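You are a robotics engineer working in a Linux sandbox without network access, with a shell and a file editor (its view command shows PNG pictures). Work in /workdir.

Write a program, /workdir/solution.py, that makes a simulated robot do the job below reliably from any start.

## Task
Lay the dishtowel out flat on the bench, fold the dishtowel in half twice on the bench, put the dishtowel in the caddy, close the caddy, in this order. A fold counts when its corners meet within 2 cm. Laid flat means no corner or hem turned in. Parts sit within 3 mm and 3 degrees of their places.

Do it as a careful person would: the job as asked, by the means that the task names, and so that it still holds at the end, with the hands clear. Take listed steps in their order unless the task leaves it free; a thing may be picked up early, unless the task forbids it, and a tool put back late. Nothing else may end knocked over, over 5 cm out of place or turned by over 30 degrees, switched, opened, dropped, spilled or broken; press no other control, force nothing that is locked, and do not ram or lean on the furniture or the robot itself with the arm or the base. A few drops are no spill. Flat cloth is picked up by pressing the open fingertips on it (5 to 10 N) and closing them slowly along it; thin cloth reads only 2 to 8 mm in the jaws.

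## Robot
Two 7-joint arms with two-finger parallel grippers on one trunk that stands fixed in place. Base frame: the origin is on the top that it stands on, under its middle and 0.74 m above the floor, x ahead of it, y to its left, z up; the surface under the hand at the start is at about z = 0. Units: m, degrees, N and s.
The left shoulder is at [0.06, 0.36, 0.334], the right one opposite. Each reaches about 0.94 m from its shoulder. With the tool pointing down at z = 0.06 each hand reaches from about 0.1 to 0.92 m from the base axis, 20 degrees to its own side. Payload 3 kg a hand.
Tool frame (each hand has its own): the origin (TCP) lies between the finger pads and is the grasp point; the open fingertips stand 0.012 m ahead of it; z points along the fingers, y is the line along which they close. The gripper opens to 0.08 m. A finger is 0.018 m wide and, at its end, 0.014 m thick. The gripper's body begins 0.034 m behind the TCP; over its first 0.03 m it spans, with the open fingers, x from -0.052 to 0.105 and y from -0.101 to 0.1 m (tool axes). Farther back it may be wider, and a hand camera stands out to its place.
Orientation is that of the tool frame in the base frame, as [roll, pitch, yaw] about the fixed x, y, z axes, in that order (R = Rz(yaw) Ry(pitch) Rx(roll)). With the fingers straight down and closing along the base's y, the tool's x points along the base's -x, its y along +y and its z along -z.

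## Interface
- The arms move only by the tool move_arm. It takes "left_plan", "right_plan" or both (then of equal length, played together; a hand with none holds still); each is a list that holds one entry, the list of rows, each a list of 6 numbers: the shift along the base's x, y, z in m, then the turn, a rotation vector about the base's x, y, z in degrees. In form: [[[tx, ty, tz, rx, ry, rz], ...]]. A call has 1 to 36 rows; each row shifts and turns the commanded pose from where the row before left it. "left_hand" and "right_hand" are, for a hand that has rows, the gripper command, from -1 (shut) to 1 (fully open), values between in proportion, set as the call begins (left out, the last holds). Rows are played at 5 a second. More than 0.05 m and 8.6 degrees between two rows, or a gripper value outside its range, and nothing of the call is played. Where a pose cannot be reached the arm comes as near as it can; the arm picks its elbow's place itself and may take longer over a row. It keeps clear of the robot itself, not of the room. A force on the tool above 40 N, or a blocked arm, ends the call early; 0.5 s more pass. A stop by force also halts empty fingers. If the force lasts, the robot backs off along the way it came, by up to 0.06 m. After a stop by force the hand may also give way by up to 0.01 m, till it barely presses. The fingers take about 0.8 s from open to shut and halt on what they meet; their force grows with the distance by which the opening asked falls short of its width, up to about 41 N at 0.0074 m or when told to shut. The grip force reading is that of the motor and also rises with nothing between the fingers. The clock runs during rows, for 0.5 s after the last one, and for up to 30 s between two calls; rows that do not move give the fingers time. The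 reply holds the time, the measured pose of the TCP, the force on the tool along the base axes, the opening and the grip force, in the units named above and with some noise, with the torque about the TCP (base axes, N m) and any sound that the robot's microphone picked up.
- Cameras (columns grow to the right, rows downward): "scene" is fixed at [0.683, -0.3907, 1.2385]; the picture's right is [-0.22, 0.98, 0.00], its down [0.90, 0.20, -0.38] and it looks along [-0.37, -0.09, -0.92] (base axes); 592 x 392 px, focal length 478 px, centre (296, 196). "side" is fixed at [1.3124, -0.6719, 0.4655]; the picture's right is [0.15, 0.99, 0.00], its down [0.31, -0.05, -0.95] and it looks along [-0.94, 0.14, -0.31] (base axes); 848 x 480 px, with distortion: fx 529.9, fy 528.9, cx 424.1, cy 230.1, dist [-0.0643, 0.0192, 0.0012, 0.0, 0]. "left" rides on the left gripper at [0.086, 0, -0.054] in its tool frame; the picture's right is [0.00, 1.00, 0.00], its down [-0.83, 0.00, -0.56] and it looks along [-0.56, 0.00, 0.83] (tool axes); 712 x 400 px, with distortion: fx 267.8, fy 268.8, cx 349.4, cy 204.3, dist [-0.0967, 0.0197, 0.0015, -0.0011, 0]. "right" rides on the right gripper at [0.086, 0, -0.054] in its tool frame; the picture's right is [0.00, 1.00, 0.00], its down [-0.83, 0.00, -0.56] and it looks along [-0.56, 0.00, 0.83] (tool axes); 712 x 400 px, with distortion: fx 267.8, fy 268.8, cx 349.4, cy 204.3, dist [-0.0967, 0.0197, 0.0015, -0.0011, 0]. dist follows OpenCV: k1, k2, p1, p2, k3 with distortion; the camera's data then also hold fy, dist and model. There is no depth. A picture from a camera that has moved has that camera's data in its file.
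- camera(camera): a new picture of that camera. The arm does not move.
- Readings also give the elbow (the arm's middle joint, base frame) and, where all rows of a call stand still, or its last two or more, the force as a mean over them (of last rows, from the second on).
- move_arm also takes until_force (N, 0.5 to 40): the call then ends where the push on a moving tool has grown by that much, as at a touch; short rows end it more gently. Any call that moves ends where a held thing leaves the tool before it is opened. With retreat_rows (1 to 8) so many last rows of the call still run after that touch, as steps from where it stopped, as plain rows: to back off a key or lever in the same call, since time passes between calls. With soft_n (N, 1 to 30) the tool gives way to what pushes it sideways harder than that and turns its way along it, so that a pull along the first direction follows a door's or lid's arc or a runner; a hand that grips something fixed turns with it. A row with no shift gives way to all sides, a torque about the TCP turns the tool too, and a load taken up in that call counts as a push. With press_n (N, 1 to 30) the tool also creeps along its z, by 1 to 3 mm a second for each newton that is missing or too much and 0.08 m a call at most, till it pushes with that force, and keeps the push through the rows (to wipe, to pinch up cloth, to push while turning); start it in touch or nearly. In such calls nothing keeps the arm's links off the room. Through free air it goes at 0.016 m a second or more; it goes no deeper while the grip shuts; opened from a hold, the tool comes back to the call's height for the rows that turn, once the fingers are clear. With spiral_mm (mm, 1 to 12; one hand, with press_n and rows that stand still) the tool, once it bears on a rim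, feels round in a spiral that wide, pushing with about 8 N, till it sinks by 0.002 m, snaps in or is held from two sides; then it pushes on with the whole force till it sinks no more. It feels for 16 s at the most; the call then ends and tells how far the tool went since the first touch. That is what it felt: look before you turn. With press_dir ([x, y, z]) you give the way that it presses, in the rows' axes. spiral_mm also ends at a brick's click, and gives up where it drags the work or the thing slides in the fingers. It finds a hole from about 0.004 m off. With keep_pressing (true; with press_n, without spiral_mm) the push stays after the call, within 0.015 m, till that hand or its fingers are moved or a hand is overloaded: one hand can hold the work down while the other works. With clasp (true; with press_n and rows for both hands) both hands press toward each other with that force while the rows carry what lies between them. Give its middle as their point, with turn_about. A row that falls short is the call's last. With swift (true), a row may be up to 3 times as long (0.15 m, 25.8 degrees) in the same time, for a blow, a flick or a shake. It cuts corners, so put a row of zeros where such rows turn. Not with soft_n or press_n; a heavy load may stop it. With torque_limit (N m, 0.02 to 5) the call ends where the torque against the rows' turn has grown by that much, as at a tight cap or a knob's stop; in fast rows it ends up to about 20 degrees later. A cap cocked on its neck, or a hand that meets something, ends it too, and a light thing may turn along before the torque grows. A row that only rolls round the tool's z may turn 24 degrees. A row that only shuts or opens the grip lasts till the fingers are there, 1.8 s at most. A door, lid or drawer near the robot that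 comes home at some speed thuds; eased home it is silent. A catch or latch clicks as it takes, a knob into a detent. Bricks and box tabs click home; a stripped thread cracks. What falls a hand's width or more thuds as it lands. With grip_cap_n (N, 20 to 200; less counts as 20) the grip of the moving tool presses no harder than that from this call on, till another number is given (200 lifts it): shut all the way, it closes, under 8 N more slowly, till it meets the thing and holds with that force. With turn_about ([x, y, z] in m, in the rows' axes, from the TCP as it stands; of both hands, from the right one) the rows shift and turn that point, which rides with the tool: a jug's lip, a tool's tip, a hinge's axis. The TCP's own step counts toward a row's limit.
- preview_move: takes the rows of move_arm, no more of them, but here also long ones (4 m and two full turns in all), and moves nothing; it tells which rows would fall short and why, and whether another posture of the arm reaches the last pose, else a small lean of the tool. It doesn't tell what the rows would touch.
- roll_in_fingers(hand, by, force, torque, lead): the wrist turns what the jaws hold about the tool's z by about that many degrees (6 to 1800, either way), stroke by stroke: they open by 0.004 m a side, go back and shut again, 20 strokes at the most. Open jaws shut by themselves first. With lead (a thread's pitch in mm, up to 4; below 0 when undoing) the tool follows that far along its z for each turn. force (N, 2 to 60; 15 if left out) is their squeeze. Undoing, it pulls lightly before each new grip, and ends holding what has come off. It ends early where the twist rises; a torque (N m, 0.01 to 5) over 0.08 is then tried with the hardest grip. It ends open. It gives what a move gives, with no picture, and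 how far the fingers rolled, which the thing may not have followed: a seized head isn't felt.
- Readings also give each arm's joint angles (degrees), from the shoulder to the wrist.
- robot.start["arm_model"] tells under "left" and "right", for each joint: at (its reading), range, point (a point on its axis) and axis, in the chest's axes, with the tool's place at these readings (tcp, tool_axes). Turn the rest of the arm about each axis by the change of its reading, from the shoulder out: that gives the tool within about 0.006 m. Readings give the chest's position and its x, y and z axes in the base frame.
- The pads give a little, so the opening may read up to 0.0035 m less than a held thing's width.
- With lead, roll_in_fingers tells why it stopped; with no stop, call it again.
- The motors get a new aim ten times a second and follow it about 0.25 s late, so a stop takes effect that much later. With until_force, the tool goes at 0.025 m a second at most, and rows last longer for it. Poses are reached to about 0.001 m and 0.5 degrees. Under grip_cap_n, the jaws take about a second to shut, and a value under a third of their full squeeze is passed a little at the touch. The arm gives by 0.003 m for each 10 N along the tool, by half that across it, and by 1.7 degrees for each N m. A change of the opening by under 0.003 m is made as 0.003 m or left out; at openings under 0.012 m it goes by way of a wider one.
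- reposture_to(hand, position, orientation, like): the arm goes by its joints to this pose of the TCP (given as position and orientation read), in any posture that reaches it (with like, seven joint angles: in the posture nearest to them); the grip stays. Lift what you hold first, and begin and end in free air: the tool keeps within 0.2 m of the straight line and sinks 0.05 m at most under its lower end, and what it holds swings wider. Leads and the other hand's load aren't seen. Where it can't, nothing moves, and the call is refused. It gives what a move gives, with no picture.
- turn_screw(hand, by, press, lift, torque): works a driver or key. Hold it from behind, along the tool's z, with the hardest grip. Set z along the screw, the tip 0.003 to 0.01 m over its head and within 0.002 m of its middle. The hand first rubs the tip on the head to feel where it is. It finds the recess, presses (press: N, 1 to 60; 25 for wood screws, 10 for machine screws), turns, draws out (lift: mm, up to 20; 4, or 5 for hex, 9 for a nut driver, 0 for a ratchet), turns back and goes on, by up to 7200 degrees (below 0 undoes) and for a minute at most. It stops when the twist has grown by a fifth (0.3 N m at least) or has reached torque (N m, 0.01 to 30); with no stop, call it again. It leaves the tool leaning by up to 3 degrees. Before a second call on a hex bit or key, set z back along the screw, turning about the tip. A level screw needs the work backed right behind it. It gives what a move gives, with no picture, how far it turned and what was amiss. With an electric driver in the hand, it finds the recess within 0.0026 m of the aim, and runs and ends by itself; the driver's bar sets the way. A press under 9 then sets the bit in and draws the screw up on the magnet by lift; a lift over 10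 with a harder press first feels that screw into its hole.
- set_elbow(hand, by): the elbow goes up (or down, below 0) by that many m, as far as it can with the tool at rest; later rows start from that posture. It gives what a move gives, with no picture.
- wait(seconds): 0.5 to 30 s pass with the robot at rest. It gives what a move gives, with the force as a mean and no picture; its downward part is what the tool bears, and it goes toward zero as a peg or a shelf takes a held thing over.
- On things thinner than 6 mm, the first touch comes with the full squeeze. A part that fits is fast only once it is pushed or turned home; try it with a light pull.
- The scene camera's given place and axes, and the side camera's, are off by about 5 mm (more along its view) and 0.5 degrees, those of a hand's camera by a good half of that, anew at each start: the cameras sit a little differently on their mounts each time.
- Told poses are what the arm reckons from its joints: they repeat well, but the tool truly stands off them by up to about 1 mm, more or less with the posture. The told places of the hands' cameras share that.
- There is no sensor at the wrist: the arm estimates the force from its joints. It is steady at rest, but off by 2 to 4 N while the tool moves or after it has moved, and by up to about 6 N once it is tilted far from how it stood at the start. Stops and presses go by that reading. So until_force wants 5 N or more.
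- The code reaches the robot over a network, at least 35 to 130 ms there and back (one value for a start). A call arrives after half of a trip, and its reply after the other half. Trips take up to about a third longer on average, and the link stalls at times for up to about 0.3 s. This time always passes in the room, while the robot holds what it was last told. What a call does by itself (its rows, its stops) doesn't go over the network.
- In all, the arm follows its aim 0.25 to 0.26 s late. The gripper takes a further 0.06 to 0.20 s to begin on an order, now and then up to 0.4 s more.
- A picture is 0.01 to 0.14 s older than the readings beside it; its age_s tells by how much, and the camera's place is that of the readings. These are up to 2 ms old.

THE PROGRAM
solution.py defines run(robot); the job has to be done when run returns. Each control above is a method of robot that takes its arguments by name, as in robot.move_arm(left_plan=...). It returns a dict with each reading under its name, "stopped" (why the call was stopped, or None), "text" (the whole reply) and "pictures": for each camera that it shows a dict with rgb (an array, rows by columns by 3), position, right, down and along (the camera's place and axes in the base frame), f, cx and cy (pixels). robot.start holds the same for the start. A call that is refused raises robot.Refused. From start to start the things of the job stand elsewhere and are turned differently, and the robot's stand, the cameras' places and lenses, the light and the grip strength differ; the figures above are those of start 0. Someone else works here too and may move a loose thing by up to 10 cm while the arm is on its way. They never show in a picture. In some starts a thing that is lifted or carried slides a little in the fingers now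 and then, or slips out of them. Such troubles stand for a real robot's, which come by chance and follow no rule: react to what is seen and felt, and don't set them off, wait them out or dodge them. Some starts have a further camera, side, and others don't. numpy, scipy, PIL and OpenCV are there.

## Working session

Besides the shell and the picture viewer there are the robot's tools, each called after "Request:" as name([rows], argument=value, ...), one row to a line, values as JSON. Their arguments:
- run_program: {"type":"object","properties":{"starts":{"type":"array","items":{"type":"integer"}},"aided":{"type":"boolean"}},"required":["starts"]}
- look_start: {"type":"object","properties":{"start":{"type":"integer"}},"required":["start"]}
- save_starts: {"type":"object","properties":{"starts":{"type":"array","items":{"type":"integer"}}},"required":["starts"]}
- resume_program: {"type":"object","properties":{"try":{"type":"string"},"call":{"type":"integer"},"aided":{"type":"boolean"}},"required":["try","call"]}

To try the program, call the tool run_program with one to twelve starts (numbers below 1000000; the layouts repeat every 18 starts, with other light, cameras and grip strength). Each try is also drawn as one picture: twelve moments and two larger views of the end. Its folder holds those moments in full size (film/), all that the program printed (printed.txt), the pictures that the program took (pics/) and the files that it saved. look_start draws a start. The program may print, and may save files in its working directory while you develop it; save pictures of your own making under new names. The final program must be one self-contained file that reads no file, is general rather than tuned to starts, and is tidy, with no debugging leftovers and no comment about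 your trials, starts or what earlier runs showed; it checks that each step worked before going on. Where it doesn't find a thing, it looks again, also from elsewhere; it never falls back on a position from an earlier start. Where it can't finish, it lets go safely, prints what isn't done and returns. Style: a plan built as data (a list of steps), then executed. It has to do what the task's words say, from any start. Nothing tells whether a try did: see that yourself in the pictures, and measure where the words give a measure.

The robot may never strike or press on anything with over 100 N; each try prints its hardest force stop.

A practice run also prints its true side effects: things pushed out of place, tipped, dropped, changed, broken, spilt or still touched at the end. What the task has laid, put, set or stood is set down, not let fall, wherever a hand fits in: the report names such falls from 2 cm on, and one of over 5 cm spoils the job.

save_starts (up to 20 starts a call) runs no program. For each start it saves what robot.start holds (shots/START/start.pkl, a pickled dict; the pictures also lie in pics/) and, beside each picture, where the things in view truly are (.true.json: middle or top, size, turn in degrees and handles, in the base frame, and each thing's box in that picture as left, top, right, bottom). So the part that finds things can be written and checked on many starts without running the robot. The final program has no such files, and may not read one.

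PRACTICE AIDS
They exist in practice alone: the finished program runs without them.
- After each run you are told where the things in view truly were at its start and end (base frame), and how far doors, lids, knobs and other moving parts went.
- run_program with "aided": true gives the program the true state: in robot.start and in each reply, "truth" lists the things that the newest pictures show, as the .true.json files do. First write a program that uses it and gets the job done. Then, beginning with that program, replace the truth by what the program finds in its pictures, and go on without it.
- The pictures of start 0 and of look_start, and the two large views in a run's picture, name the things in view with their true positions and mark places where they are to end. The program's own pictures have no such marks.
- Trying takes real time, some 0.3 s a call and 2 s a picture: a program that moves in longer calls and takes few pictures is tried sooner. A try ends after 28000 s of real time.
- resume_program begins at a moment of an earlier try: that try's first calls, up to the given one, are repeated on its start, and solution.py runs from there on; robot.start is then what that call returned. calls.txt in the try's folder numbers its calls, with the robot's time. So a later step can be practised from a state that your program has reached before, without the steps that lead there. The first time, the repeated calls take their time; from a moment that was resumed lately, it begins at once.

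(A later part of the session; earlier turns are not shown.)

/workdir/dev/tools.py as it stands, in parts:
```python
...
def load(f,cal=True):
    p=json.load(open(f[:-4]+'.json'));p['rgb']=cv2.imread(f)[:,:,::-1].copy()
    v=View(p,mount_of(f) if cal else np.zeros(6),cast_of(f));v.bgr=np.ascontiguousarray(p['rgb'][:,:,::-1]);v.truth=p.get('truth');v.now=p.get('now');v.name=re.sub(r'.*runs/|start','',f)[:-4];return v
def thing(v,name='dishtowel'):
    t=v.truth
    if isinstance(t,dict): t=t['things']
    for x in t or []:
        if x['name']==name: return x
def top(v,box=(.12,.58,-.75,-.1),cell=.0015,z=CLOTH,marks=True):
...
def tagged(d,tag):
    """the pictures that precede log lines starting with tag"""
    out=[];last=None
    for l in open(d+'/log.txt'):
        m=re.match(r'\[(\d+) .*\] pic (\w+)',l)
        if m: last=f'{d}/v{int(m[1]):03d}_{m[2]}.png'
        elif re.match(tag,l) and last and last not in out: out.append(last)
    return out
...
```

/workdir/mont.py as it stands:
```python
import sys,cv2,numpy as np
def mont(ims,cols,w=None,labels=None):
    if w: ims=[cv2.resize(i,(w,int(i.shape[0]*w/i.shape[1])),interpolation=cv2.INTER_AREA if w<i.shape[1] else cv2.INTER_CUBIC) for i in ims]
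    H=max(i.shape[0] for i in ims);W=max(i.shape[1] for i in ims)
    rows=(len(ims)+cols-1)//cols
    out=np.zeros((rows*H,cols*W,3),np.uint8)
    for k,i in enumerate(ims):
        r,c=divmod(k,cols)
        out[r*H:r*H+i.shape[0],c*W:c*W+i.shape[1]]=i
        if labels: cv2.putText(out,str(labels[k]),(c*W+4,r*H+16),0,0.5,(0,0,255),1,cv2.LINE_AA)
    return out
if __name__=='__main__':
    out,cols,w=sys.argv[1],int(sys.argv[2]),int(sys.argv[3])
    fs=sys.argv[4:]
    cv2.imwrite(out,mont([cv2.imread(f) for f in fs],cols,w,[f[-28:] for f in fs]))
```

View /workdir/m1.png

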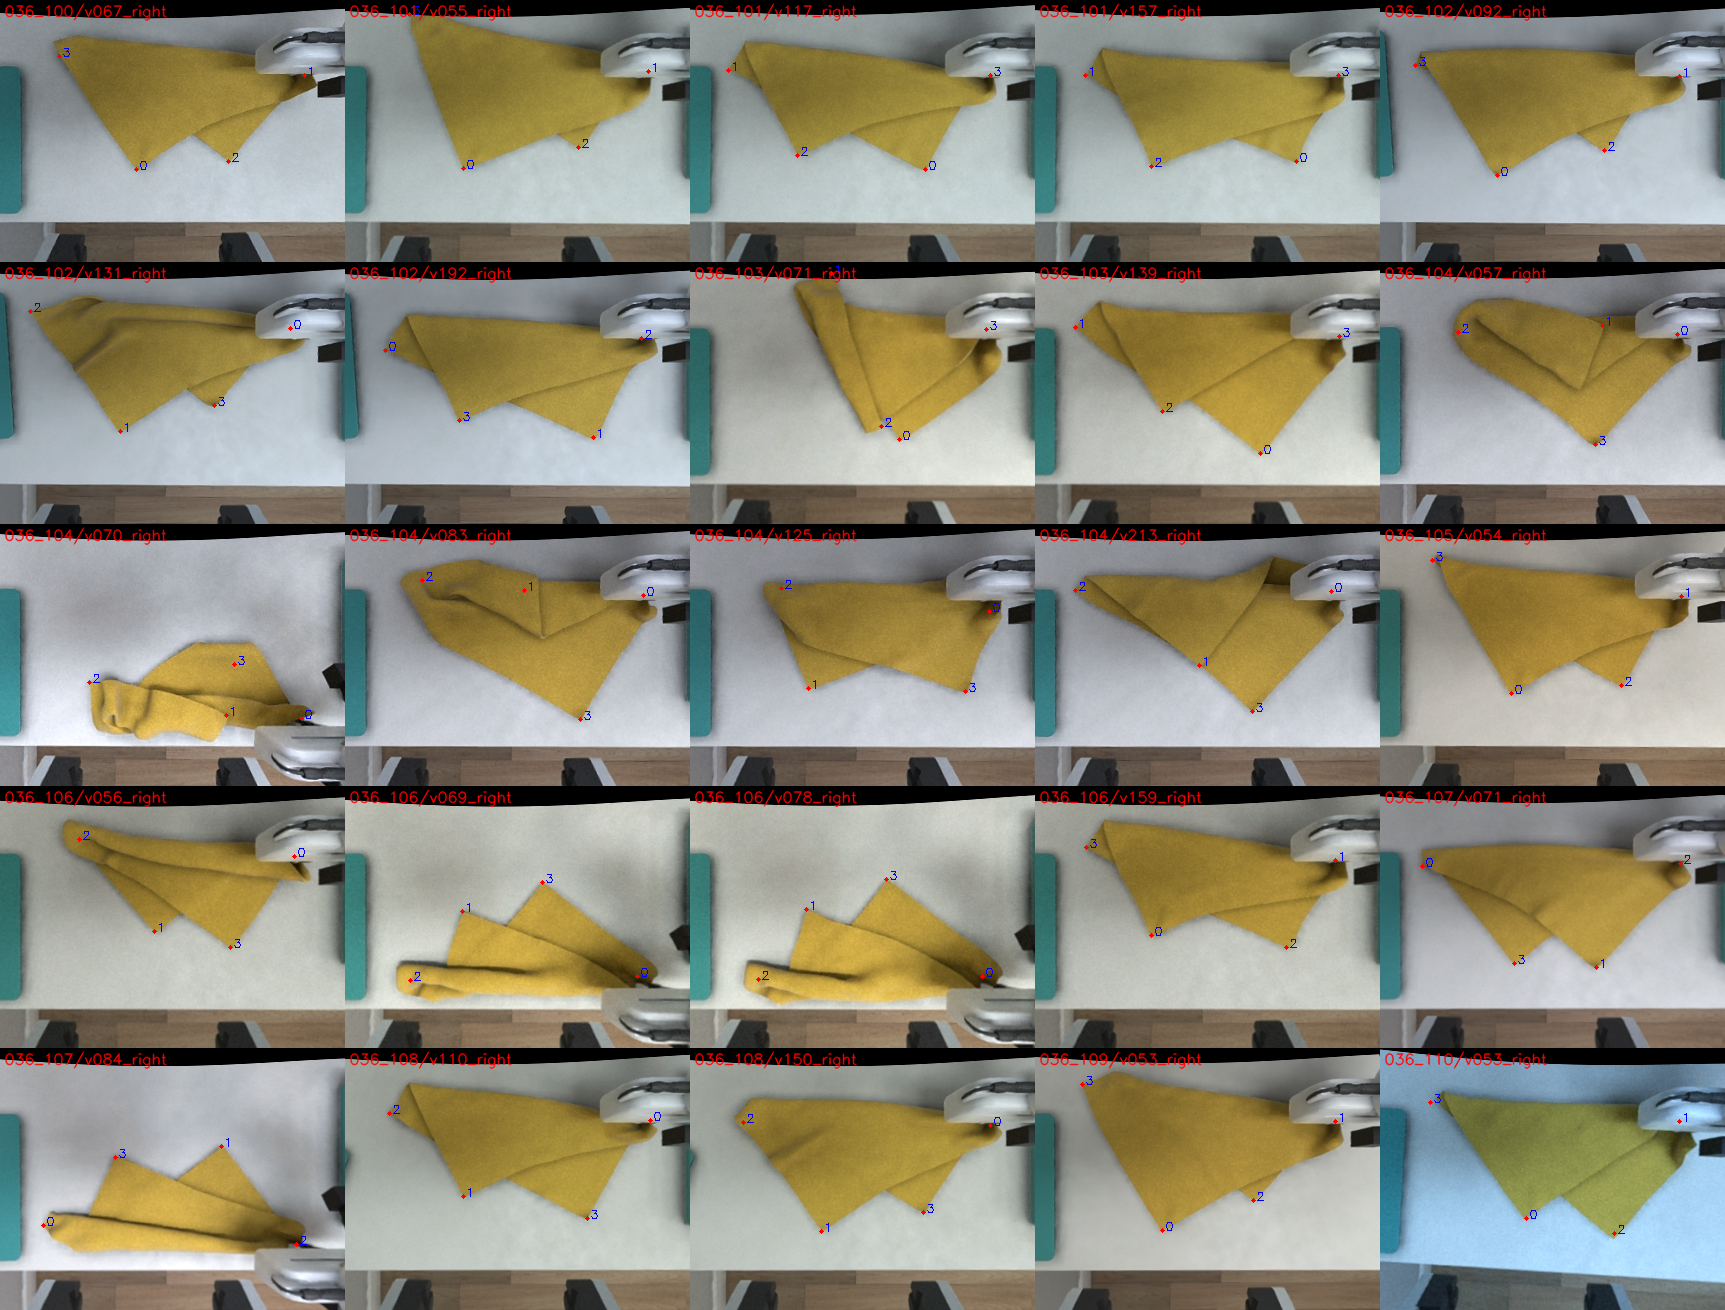

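```bash
cd /workdir && for s in 105 107 109; do echo == $s; ./lg 036_start$s 200 | grep -A200 'STEP fold the towel once' | grep -E '^(TRUE|END|GOAL|PINCH|TOWEL|STEP|BOX)|pic right' | grep -v '^TOWEL' | awk '/pic right/{if(p!="END")next} {p=$1; print}' | cut -c1-150 | head -40; done
```

```text
== 105
STEP fold the towel once
PINCH {'left': [0.373,-0.196,0.018,-87.0,0.0,0.0],'right': [0.369,-0.584,0.018,-87.0,0.0,0.0]}
STEP fold the towel again
TRUE folded 2 [[466,-652,8],[466,-239,17],[482,-231,3],[493,-643,3]] 0.53 0.03
PINCH {'right': [0.411,-0.258,0.02,-0.426,0.0,-6.0]}
END [0.4887,-0.6396]
GOAL [0.4151,-0.5821]
STEP put the towel in the caddy
TRUE folded 4 [[466,-634,8],[472,-636,12],[492,-624,21],[493,-626,3]] 0.28 0.031
BOX caddy [0.3427,0.0589] -0.1871 err [0.6983,-1.1245] -0.1871 z 0.028 0
BOX caddy [0.4093,-0.03] 89.7165 err [-0.75,-0.9551] -0.2835 z 0.028 0
TRUE folded 4 [[466,-634,8],[472,-636,12],[492,-624,21],[493,-626,3]] 0.28 0.031
PINCH {'right': [0.418,-0.452,0.025,-1.369,0.0,-12.0]}
TRUE folded 5 [[464,-113,13],[472,-110,16],[498,-89,13],[488,-113,7]] 0.28 0.032
STEP put the caddy back in its place
BOX caddy [0.4098,-0.0295] 89.7713 err [-0.2338,-1.4958] -0.2287 z 0.028 0
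BOX caddy [0.3404,0.0588] -0.8949 err [0.383,-1.155] 0.1051 z 0.028 0
BOX caddy [0.34,0.0578] -0.9015 err [0.0405,-1.2095] 0.0985 z 0.028 0
BOX caddy [0.342,0.057] -0.9569 err [0.9962,-0.9558] 0.0431 z 0.028 0
STEP put the caddy back in its place
BOX caddy [0.3419,0.0578] -0.7765 err [0.8502,-1.2407] 0.2235 z 0.028 0
BOX caddy [0.342,0.0576] -0.5167 err [1.0092,-1.3657] -0.5167 z 0.028 0
STEP close the caddy
BOX caddy [0.3417,0.0575] -0.5265 err [0.7319,-1.4751] -0.5265 z 0.028 0
BOX lid [0.3996,-0.8104] 0.2168 err [-1.4095,-0.3904] 0.2168 z 0.018 0
STEP take the hands away
== 107
STEP fold the towel once
PINCH {'left': [0.375,-0.198,0.018,-88.673,-10.0,0.0],'right': [0.363,-0.581,0.018,-88.673,0.0,0.0]}
STEP fold the towel again
TRUE folded 2 [[466,-649,10],[465,-236,14],[481,-242,5],[463,-655,3]] 0.49 0.031
PINCH {'right': [0.405,-0.26,0.02,-1.321,0.0,-6.0]}
END [0.4735,-0.6389]
GOAL [0.4008,-0.5803]
STEP put the towel in the caddy
TRUE folded 4 [[468,-632,10],[461,-637,13],[477,-613,25],[465,-638,3]] 0.26 0.041
BOX caddy [0.342,-0.0396] 0.1146 err [-0.0055,0.4181] 0.1146 z 0.028 0
BOX caddy [0.405,-0.0294] -89.8737 err [-0.0287,-0.3595] 0.1263 z 0.028 0
TRUE folded 4 [[468,-632,10],[461,-637,13],[477,-613,25],[465,-638,3]] 0.26 0.041
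PINCH {'right': [0.409,-0.449,0.025,-2.127,0.0,-12.0]}
TRUE folded 5 [[466,-115,17],[456,-119,21],[482,-90,23],[461,-132,7]] 0.27 0.035
STEP put the caddy back in its place
BOX caddy [0.4051,-0.0289] -89.7755 err [0.1387,-0.8836] 0.2245 z 0.028 0
BOX caddy [0.3424,-0.0396] 0.2453 err [0.3899,-0.6483] 0.2453 z 0.028 0
STEP close the caddy
BOX caddy [0.3422,-0.0397] 0.2217 err [0.1717,-0.6614] 0.2217 z 0.028 0
BOX lid [0.4001,-0.8102] 0.4255 err [0.0637,-0.231] 0.4255 z 0.018 0
STEP close the caddy
BOX caddy [0.3425,-0.0395] 0.2693 err [0.4936,-0.4965] 0.2693 z 0.028 0
BOX lid [0.4406,-0.8747] 1.9693 err [-0.3994,-0.7409] -0.0307 z 0.018 0
== 109
STEP fold the towel once
PINCH {'left': [0.383,-0.202,0.018,-90.13,0.0,0.0],'right': [0.362,-0.586,0.018,-90.13,0.0,0.0]}
STEP fold the towel again
TRUE folded 2 [[464,-653,7],[478,-240,18],[470,-232,3],[463,-647,3]] 0.5 0.022
PINCH {'right': [0.406,-0.26,0.02,-1.71,0.0,-6.0]}
END [0.4726,-0.6416]
GOAL [0.4004,-0.5824]
STEP put the towel in the caddy
TRUE folded 4 [[467,-637,7],[473,-640,11],[466,-630,28],[466,-631,3]] 0.27 0.034
BOX caddy [0.3418,0.0588] 0.0191 err [-0.2075,-1.1832] 0.0191 z 0.028 0
BOX caddy [0.4009,-0.035] -89.9666 err [-0.0767,-1.0456] 0.0334 z 0.028 0
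TRUE folded 4 [[467,-637,7],[473,-640,11],[466,-630,28],[466,-631,3]] 0.27 0.034
PINCH {'right': [0.405,-0.456,0.025,-2.553,0.0,-12.0]}
TRUE folded 5 [[471,-122,11],[477,-121,16],[476,-107,30],[467,-123,7]] 0.26 0.037
STEP put the caddy back in its place
BOX caddy [0.4015,-0.0349] -89.9767 err [0.458,-0.8559] 0.0233 z 0.028 0
BOX caddy [0.3397,0.0577] -0.166 err [-0.2695,-1.2676] -0.166 z 0.028 0
STEP close the caddy
BOX caddy [0.3398,0.0577] -0.1747 err [-0.206,-1.3084] -0.1747 z 0.028 0
BOX lid [0.3988,-0.8117] 0.2218 err [-0.1857,-1.6637] 0.2218 z 0.018 0
STEP take the hands away
```

```bash
cd /workdir && python3 - <<'E'
exec(open('dev/tools.py').read())
ims=[];lab=[]
for s in (105,107,109):
    d=f'/workdir/runs/036_start{s}'
    for tag,z in (('SPREAD 2',.008),('SPREAD 4',.012),('SPREAD 5',.016)):
        f=tagged(d,tag)[0]; v=load(f); c=np.array(thing(v)['centre'])
        w=.24 if tag=='SPREAD 2' else .15
        ims.append(top(v,(c[0]-.14,c[0]+.14,c[1]-w,c[1]+w),.0007,z)); lab.append(v.name)
H=ims[0].shape[0]
rows=[np.hstack([i[:400] for i in ims[k:k+3]]) for k in (0,3,6)]
W=min(r.shape[1] for r in rows)
cv2.imwrite('m1.png',np.vstack([r[:,:W] for r in rows]))
E
```

```text
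(no output)
```

View /workdir/m1.png

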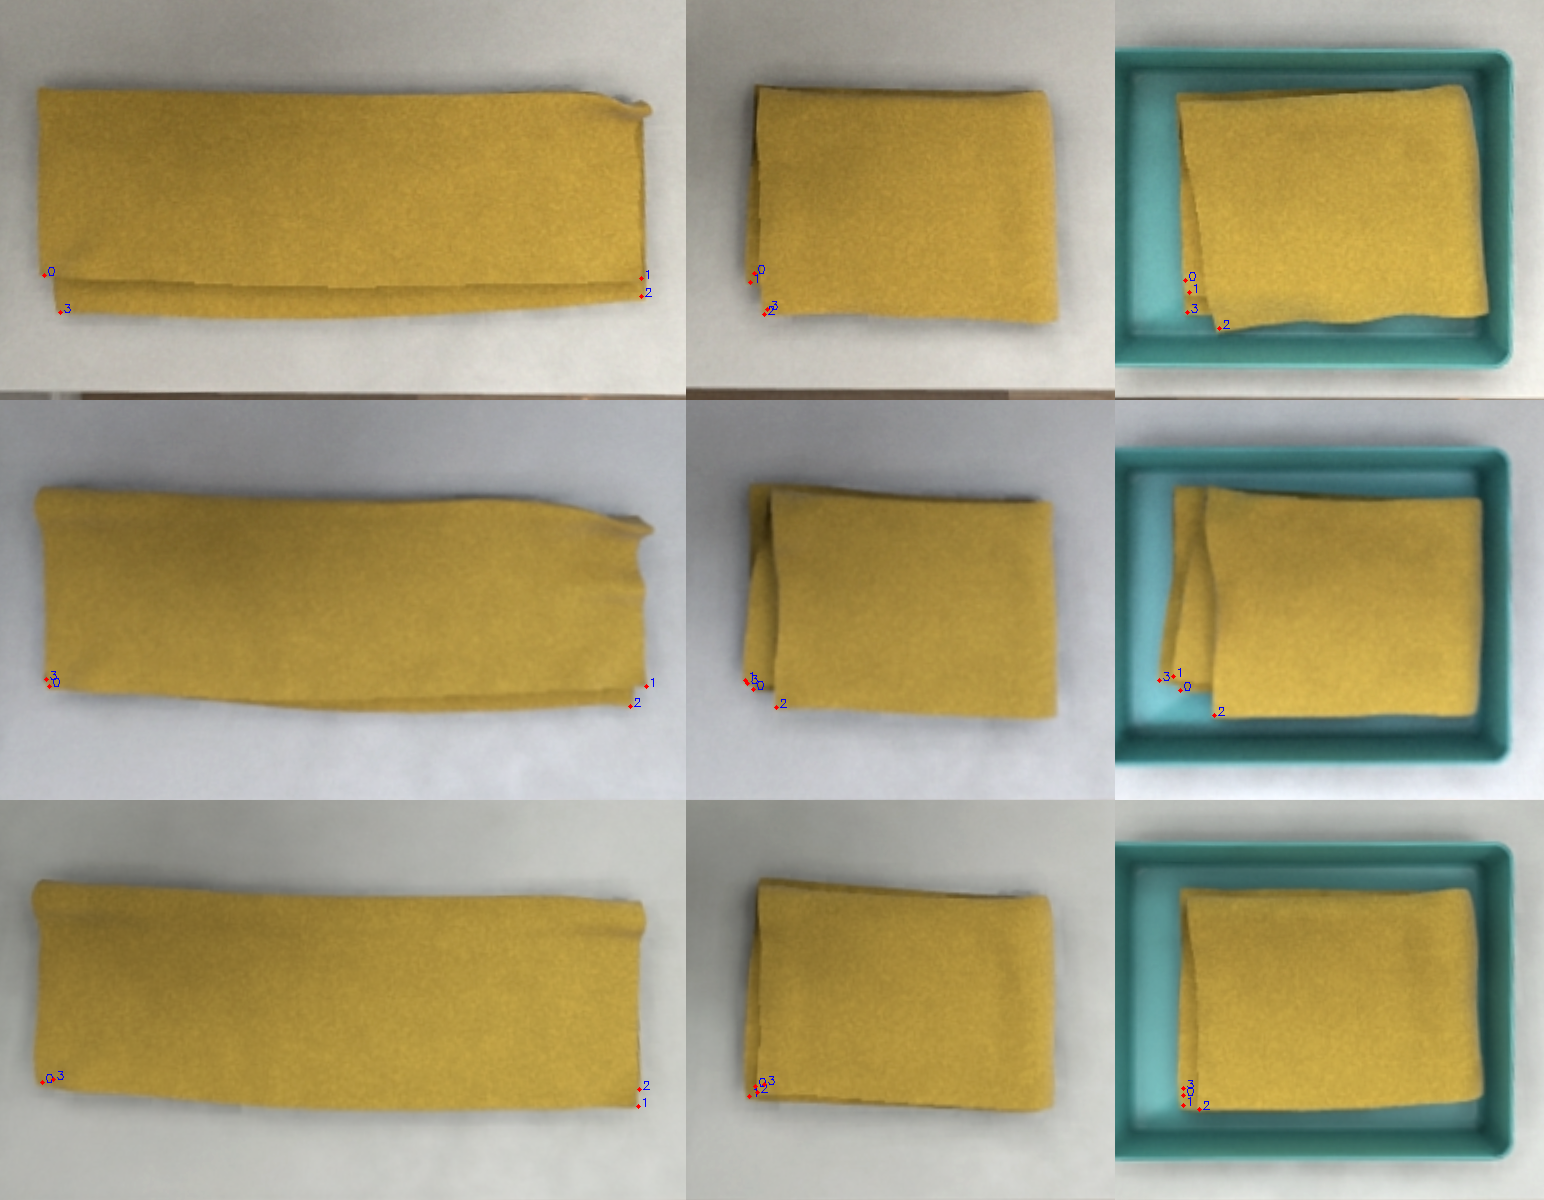

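```bash
cd /workdir && echo 102; ./lg 036_start102 260 | sed -n '/^\[131 /,/^\[139 /p'; echo 111;  ./lg 036_start111 260 | sed -n '/^\[97 /,/^\[104 /p'; echo 100; ./lg 036_start100 260 | grep -B6 -A3 'passed its limit'; echo 103; ./lg 036_start103 200 | sed -n '/^\[71 /,/^\[78 /p'; echo 111; ./lg 036_start111 200 | sed -n '/^\[193 /,/^\[196 /p'
```

```text
102
[131 t=289.8] pic right [[0.27,-0.226,0.003],[0.456,-0.534,0.003],[0.252,-0.674,0.041],[0.406,-0.369,0.018]] 0.51 0.045
  cand [0.4563,-0.5355] flaw 1.7 dist 0.81 off 0.170 seen 0.92 aim 1.00
PINCH {'right': [0.407,-0.526,0.016,78.935,0.0,2.0]}
[132 t=292.8] R[0.408,-0.526,0.11] F0.3 g59.7/0 j-59 
[133 t=293.8] R[0.407,-0.526,0.04] F0.4 g59.7/0 j-32  
[134 t=296.1] R[0.4072,-0.5263,0.0171] F2.4 g59.7/0 j-25 until_force=5 TOUCH
[135 t=297.5] R[0.4072,-0.5263,0.0163] F8.3 g59.5/0 j-24 press_n=9.00 
[136 t=299.9] R[0.407,-0.526,0.016] F10.1 g4.8/30 j-24 
LAY forward first
[137 t=303.4] L[0.379,-0.235,0.22] F-0.6 g3.5/30 j-40 R[0.371,-0.507,0.23] F-2.1 g4.5/30 j-39   row 12: the arm would meet the other arm; short by 0.014 m and 0.0 degrees)
    joints [95.3,35.2,-40.5,94.6,25.6,59.7,32.0] [18.8,-23.3,-39.4,151.6,-25.9,65.7,-16.7]
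TROUBLE Trouble the left hand fell short of its pose
[138 t=304.7] L[0.41,-0.25,0.12] F-1.3 g3.5/30 j-35 R[0.411,-0.506,0.12] F-1.0 g4.5/30 j-53  
[139 t=309.4] L[0.4102,-0.2496,0.0308] F-1.0 g3.5/30 j-30 R[0.4103,-0.5061,0.0305] F-0.2 g4.5/30 j-24 until_force=5 TOUCH
111
[97 t=197.4] pic right [[0.46,-0.459,0.003],[0.276,-0.205,0.014],[0.432,-0.331,0.007],[0.253,-0.632,0.015]] 0.45 0.059
  cand [0.4322,-0.3289] flaw 1.6 dist 0.44 off 0.147 seen 0.68 aim 1.00
  cand [0.4597,-0.459] flaw 1.7 dist 0.72 off 0.175 seen 0.95 aim 1.00
PINCH {'right': [0.41,-0.454,0.016,84.563,0.0,2.0]}
[98 t=200.6] R[0.41,-0.454,0.11] F1.7 g60.2/0 j38 
[99 t=201.6] R[0.41,-0.456,0.041] F1.0 g60.2/0 j22  
[100 t=203.8] R[0.4106,-0.4545,0.0175] F3.1 g60.2/0 j15 until_force=5 TOUCH
[101 t=205.2] R[0.4106,-0.4538,0.0166] F8.9 g60.2/0 j14 press_n=9.00 
[102 t=208.0] R[0.411,-0.454,0.016] F8.5 g4.2/34 j15 
LAY forward first
[103 t=212.2] L[0.352,-0.236,0.271] F-2.4 g9.0/34 j-28 R[0.336,-0.469,0.295] F-0.1 g3.8/34 j31   row 14: the arm would meet the other arm; short by 0.029 m and 0.0 degrees)
    joints [88.1,25.8,-28.4,95.5,13.7,62.3,40.7] [-48.4,-39.0,30.6,154.6,7.6,74.5,-43.9]
TROUBLE Trouble the left hand fell short of its pose
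[104 t=213.9] L[0.41,-0.249,0.12] F-2.6 g9.0/34 j-24 R[0.41,-0.469,0.12] F2.1 g3.8/34 j38  
100
[128 t=269.2] L[0.357,-0.221,0.016] F8.9 g6.1/11 j20 
PINCH {'right': [0.355,-0.566,0.016,-42.738,0.0,2.0]}
[129 t=271.3] R[0.355,-0.566,0.11] F1.3 g60.3/0 j-15 
[130 t=272.4] R[0.355,-0.567,0.031] F0.4 g60.3/0 j-2  
[131 t=274.4] R[0.3552,-0.5661,0.015] F2.5 g60.3/0 j3 until_force=5 TOUCH
[132 t=275.7] R[0.3551,-0.5661,0.0142] F9.1 g60.3/0 j4 press_n=9.00 
[133 t=278.3] R[0.356,-0.564,0.015] F4.5 g6.4/12 j5 STOP in row 1 (right hand): the force on the tool passed its limit at 40 stops so far: 1,the hardest at 40 N
    joints [-33.5,19.7,4.8,158.1,33.2,2.1,-19.3]
LAY backward again
[134 t=280.9] L[0.481,-0.234,0.329] F0.9 g4.9/22 j29 R[0.48,-0.505,0.33] F-0.6 g6.4/12 j-9   stops so far: 1,the hardest at 40 N
103
[71 t=142.8] pic right [[0.469,-0.372,0.003],[0.171,-0.495,0.003],[0.442,-0.409,0.022],[0.273,-0.219,0.008]] 0.46 0.067
  cand [0.4712,-0.3706] flaw 2.0 dist 0.56 off 0.185 seen 0.92 aim 0.95
  cand [0.1789,-0.4935] flaw 5.2 dist 0.68 off -0.107 seen 0.91 aim 0.75
  cand [0.1915,-0.5601] flaw 5.3 dist 0.83 off -0.094 seen 0.28 aim 0.86
  cand [0.2904,-0.2012] flaw 5.6 dist 0.08 off 0.005 seen 0.54 aim 1.00
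PINCH {'right': [0.217,-0.517,0.016,-25.453,-35.0,2.0]}
[72 t=145.6] R[0.218,-0.517,0.11] F1.0 g60.0/0 j-39 
[73 t=146.6] R[0.218,-0.517,0.041] F0.2 g60.0/0 j-35  
[74 t=148.5] R[0.2181,-0.5179,0.0222] F4.1 g60.0/0 j-32 until_force=5 TOUCH
[75 t=149.9] R[0.2174,-0.5172,0.0211] F10.4 g60.0/0 j-32 press_n=9.00 
[76 t=151.9] R[0.218,-0.516,0.022] F19.1 g8.9/28 j-32 
[77 t=154.9] L[0.32,-0.235,0.31] F-0.8 g5.0/28 j-24 R[0.318,-0.486,0.307] F0.4 g6.7/20 j-24  
[78 t=162.2] R[0.3199,-0.6549,0.3096] F0.0 g5.0/28 j-40 until_force=5 
111
[193 t=390.5] R[0.41,-0.683,0.1] F1.6 g8.3/19 j-27  
[194 t=393.1] L[0.41,-0.225,0.241] F-0.1 g80.0/0 j-27  
[195 t=393.1] pic left [[0.313,-0.68,0.004],[0.496,-0.309,0.005],[0.362,-0.379,0.003],[0.358,-0.682,0.059]] 0.47 0.106
TIP [0.4991,-0.3088] 2.058 -78.1671 0.3849
TROUBLE Trouble there is no room for the hand at the towel
[196 t=396.9] R[0.4102,-0.6835,0.0296] F4.8 g8.3/19 j-18 until_force=5 
```

```bash
cd /workdir && ./lg 036_start105 170 | sed -n '/^\[91 /,/^\[97 /p;/^\[145 /,/^\[166 /p' | grep -v shape; for s in 107 109; do ./lg 036_start$s 170 | grep -A12 'STEP fold the towel once' | tail -6; done; grep -h 'TRUE flat' runs/036*/log.txt | awk '$(NF-1)>0.9' 
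```

```text
[91 t=179.8] pic right [[0.508,-0.596,0.003],[0.51,-0.183,0.012],[0.224,-0.189,0.01],[0.222,-0.596,0.009]] 0.99 0.012
TOWEL 1.0249 [0.3658,-0.3909] [0.0,1.0] 0.422 0.301 [1.5,1.6,1.9,2.8]
PINCH {'left': [0.373,-0.196,0.018,-87.0,0.0,0.0],'right': [0.369,-0.584,0.018,-87.0,0.0,0.0]}
[92 t=184.9] L[0.373,-0.195,0.111] F1.2 g60.4/0 j9 R[0.369,-0.584,0.11] F-1.0 g59.4/0 j37 
[93 t=186.8] L[0.372,-0.195,0.029] F1.0 g60.4/0 j7 R[0.37,-0.584,0.03] F-3.1 g59.4/0 j17  
[94 t=187.5] L[0.373,-0.197,0.019] F1.2 g60.4/0 j7 R[0.369,-0.584,0.018] F-0.6 g59.4/0 j13  
[95 t=189.1] L[0.3738,-0.1969,0.0159] F10.4 g60.4/0 j7 R[0.3691,-0.5844,0.0158] F7.6 g59.4/0 j12 press_n=9.00 
[96 t=194.7] L[0.374,-0.197,0.016] F8.8 g6.3/16 j7 R[0.37,-0.584,0.016] F12.3 g6.3/30 j13 
[97 t=199.2] L[0.359,-0.249,0.03] F-0.2 g6.3/16 j9 R[0.359,-0.638,0.031] F-1.8 g5.0/24 j18  
[145 t=284.5] R[0.421,-0.55,0.3] F-2.1 g39.6/0 j4  
[146 t=287.6] L[0.508,-0.03,0.12] F0.9 g30.0/0 j16 
[147 t=289.2] L[0.508,-0.03,0.076] F0.2 g30.0/0 j14  
[148 t=291.7] L[0.5093,-0.0301,0.0483] F0.0 g30.0/0 j12 until_force=6 
[149 t=292.7] L[0.509,-0.03,0.048] F0.0 g3.0/36 j12 
[150 t=295.9] L[0.343,0.158,0.048] F4.5 g3.0/36 j9  
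[151 t=297.1] L[0.342,0.158,0.047] F0.0 g30.0/0 j10 
[152 t=298.1] L[0.342,0.158,0.111] F0.3 g30.0/0 j10  
[153 t=300.4] L[0.481,0.4,0.3] F1.3 g30.0/0 j-14  
[154 t=305.2] R[0.382,0.058,0.3] F-0.5 g39.6/0 j47  
[155 t=305.2] pic right [[0.425,0.113,0.013],[0.423,0.121,0.016],[0.402,0.148,0.013],[0.425,0.137,0.007]] 0.28 0.032
BOX caddy [0.3404,0.0588] -0.8949 err [0.383,-1.155] 0.1051 z 0.028 0
[156 t=309.4] R[0.42,-0.55,0.3] F-1.5 g39.6/0 j4  
[157 t=311.6] L[0.342,0.157,0.12] F0.2 g30.0/0 j12 
[158 t=312.4] L[0.343,0.158,0.076] F-0.3 g30.0/0 j11  
[159 t=314.1] L[0.3422,0.1574,0.0485] F2.9 g30.0/0 j11 until_force=6 
[160 t=315.3] L[0.342,0.158,0.048] F2.4 g3.0/37 j11 
[161 t=316.1] L[0.342,0.157,0.048] F2.5 g3.0/36 j11  
[162 t=317.1] L[0.342,0.157,0.048] F2.3 g30.0/0 j11 
[163 t=318.1] L[0.343,0.157,0.11] F0.0 g30.0/0 j12  
[164 t=320.4] L[0.48,0.401,0.301] F2.0 g30.0/0 j-16  
[165 t=324.4] R[0.382,0.059,0.3] F-1.0 g39.6/0 j48  
[166 t=324.4] pic right [[0.425,0.112,0.013],[0.423,0.12,0.016],[0.402,0.148,0.013],[0.425,0.136,0.007]] 0.28 0.032
[142 t=299.3] L[0.373,-0.198,0.018] F3.2 g59.6/0 j-9 R[0.363,-0.581,0.018] F0.8 g59.8/0 j-2  
[143 t=300.9] L[0.3736,-0.1981,0.0174] F9.3 g59.6/0 j-9 R[0.3638,-0.5812,0.0155] F13.1 g59.8/0 j-2 press_n=9.00 
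[144 t=303.0] L[0.374,-0.198,0.018] F7.6 g6.1/22 j-9 R[0.364,-0.582,0.016] F7.1 g6.9/17 j-3 
[145 t=307.4] L[0.36,-0.249,0.032] F1.3 g5.9/21 j-4 R[0.36,-0.633,0.032] F2.3 g6.7/16 j-7  
[146 t=308.1] L[0.36,-0.25,0.028] F2.0 g5.9/22 j-4 R[0.36,-0.633,0.028] F1.2 g6.7/17 j-6  
[147 t=309.4] L[0.36,-0.25,0.028] F1.5 g60.5/0 j-4 R[0.36,-0.633,0.028] F0.8 g60.3/0 j-6 
[93 t=189.5] L[0.382,-0.203,0.018] F-0.5 g59.9/0 j-20 R[0.362,-0.586,0.018] F0.3 g60.2/0 j-8  
[94 t=191.1] L[0.3824,-0.2036,0.016] F8.4 g59.9/0 j-20 R[0.3623,-0.5859,0.0157] F10.7 g60.1/0 j-8 press_n=9.00 
[95 t=193.9] L[0.382,-0.204,0.016] F8.0 g5.1/40 j-20 R[0.363,-0.586,0.016] F8.3 g6.6/24 j-8 
[96 t=198.3] L[0.36,-0.249,0.03] F-0.8 g5.1/40 j-21 R[0.358,-0.634,0.032] F0.3 g6.4/24 j-16  
[97 t=199.1] L[0.36,-0.249,0.028] F-1.0 g5.1/40 j-21 R[0.359,-0.635,0.029] F1.3 g6.4/24 j-15  
[98 t=200.5] L[0.36,-0.248,0.028] F-0.2 g59.9/0 j-21 R[0.359,-0.634,0.028] F0.9 g60.2/0 j-15 
TRUE flat? [[515, -590, 3], [507, -178, 8], [219, -188, 7], [247, -585, 4]] 0.98 0.022
TRUE flat? [[503, -607, 5], [519, -193, 8], [238, -181, 5], [229, -584, 5]] 0.99 0.02
TRUE flat? [[502, -605, 5], [519, -192, 9], [258, -212, 3], [230, -589, 7]] 0.98 0.026
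TRUE flat? [[508, -596, 3], [510, -183, 12], [224, -189, 10], [222, -596, 9]] 0.99 0.012
TRUE flat? [[512, -594, 3], [523, -184, 10], [235, -187, 4], [249, -585, 5]] 0.98 0.022
TRUE flat? [[518, -588, 7], [504, -174, 14], [223, -184, 7], [249, -589, 6]] 0.98 0.019
TRUE flat? [[502, -600, 4], [512, -185, 7], [228, -179, 3], [212, -588, 7]] 0.99 0.013
TRUE flat? [[495, -174, 5], [511, -588, 5], [267, -553, 3], [270, -205, 3]] 0.96 0.029
TRUE flat? [[498, -606, 3], [522, -195, 12], [235, -180, 10], [213, -588, 7]] 0.99 0.014
```

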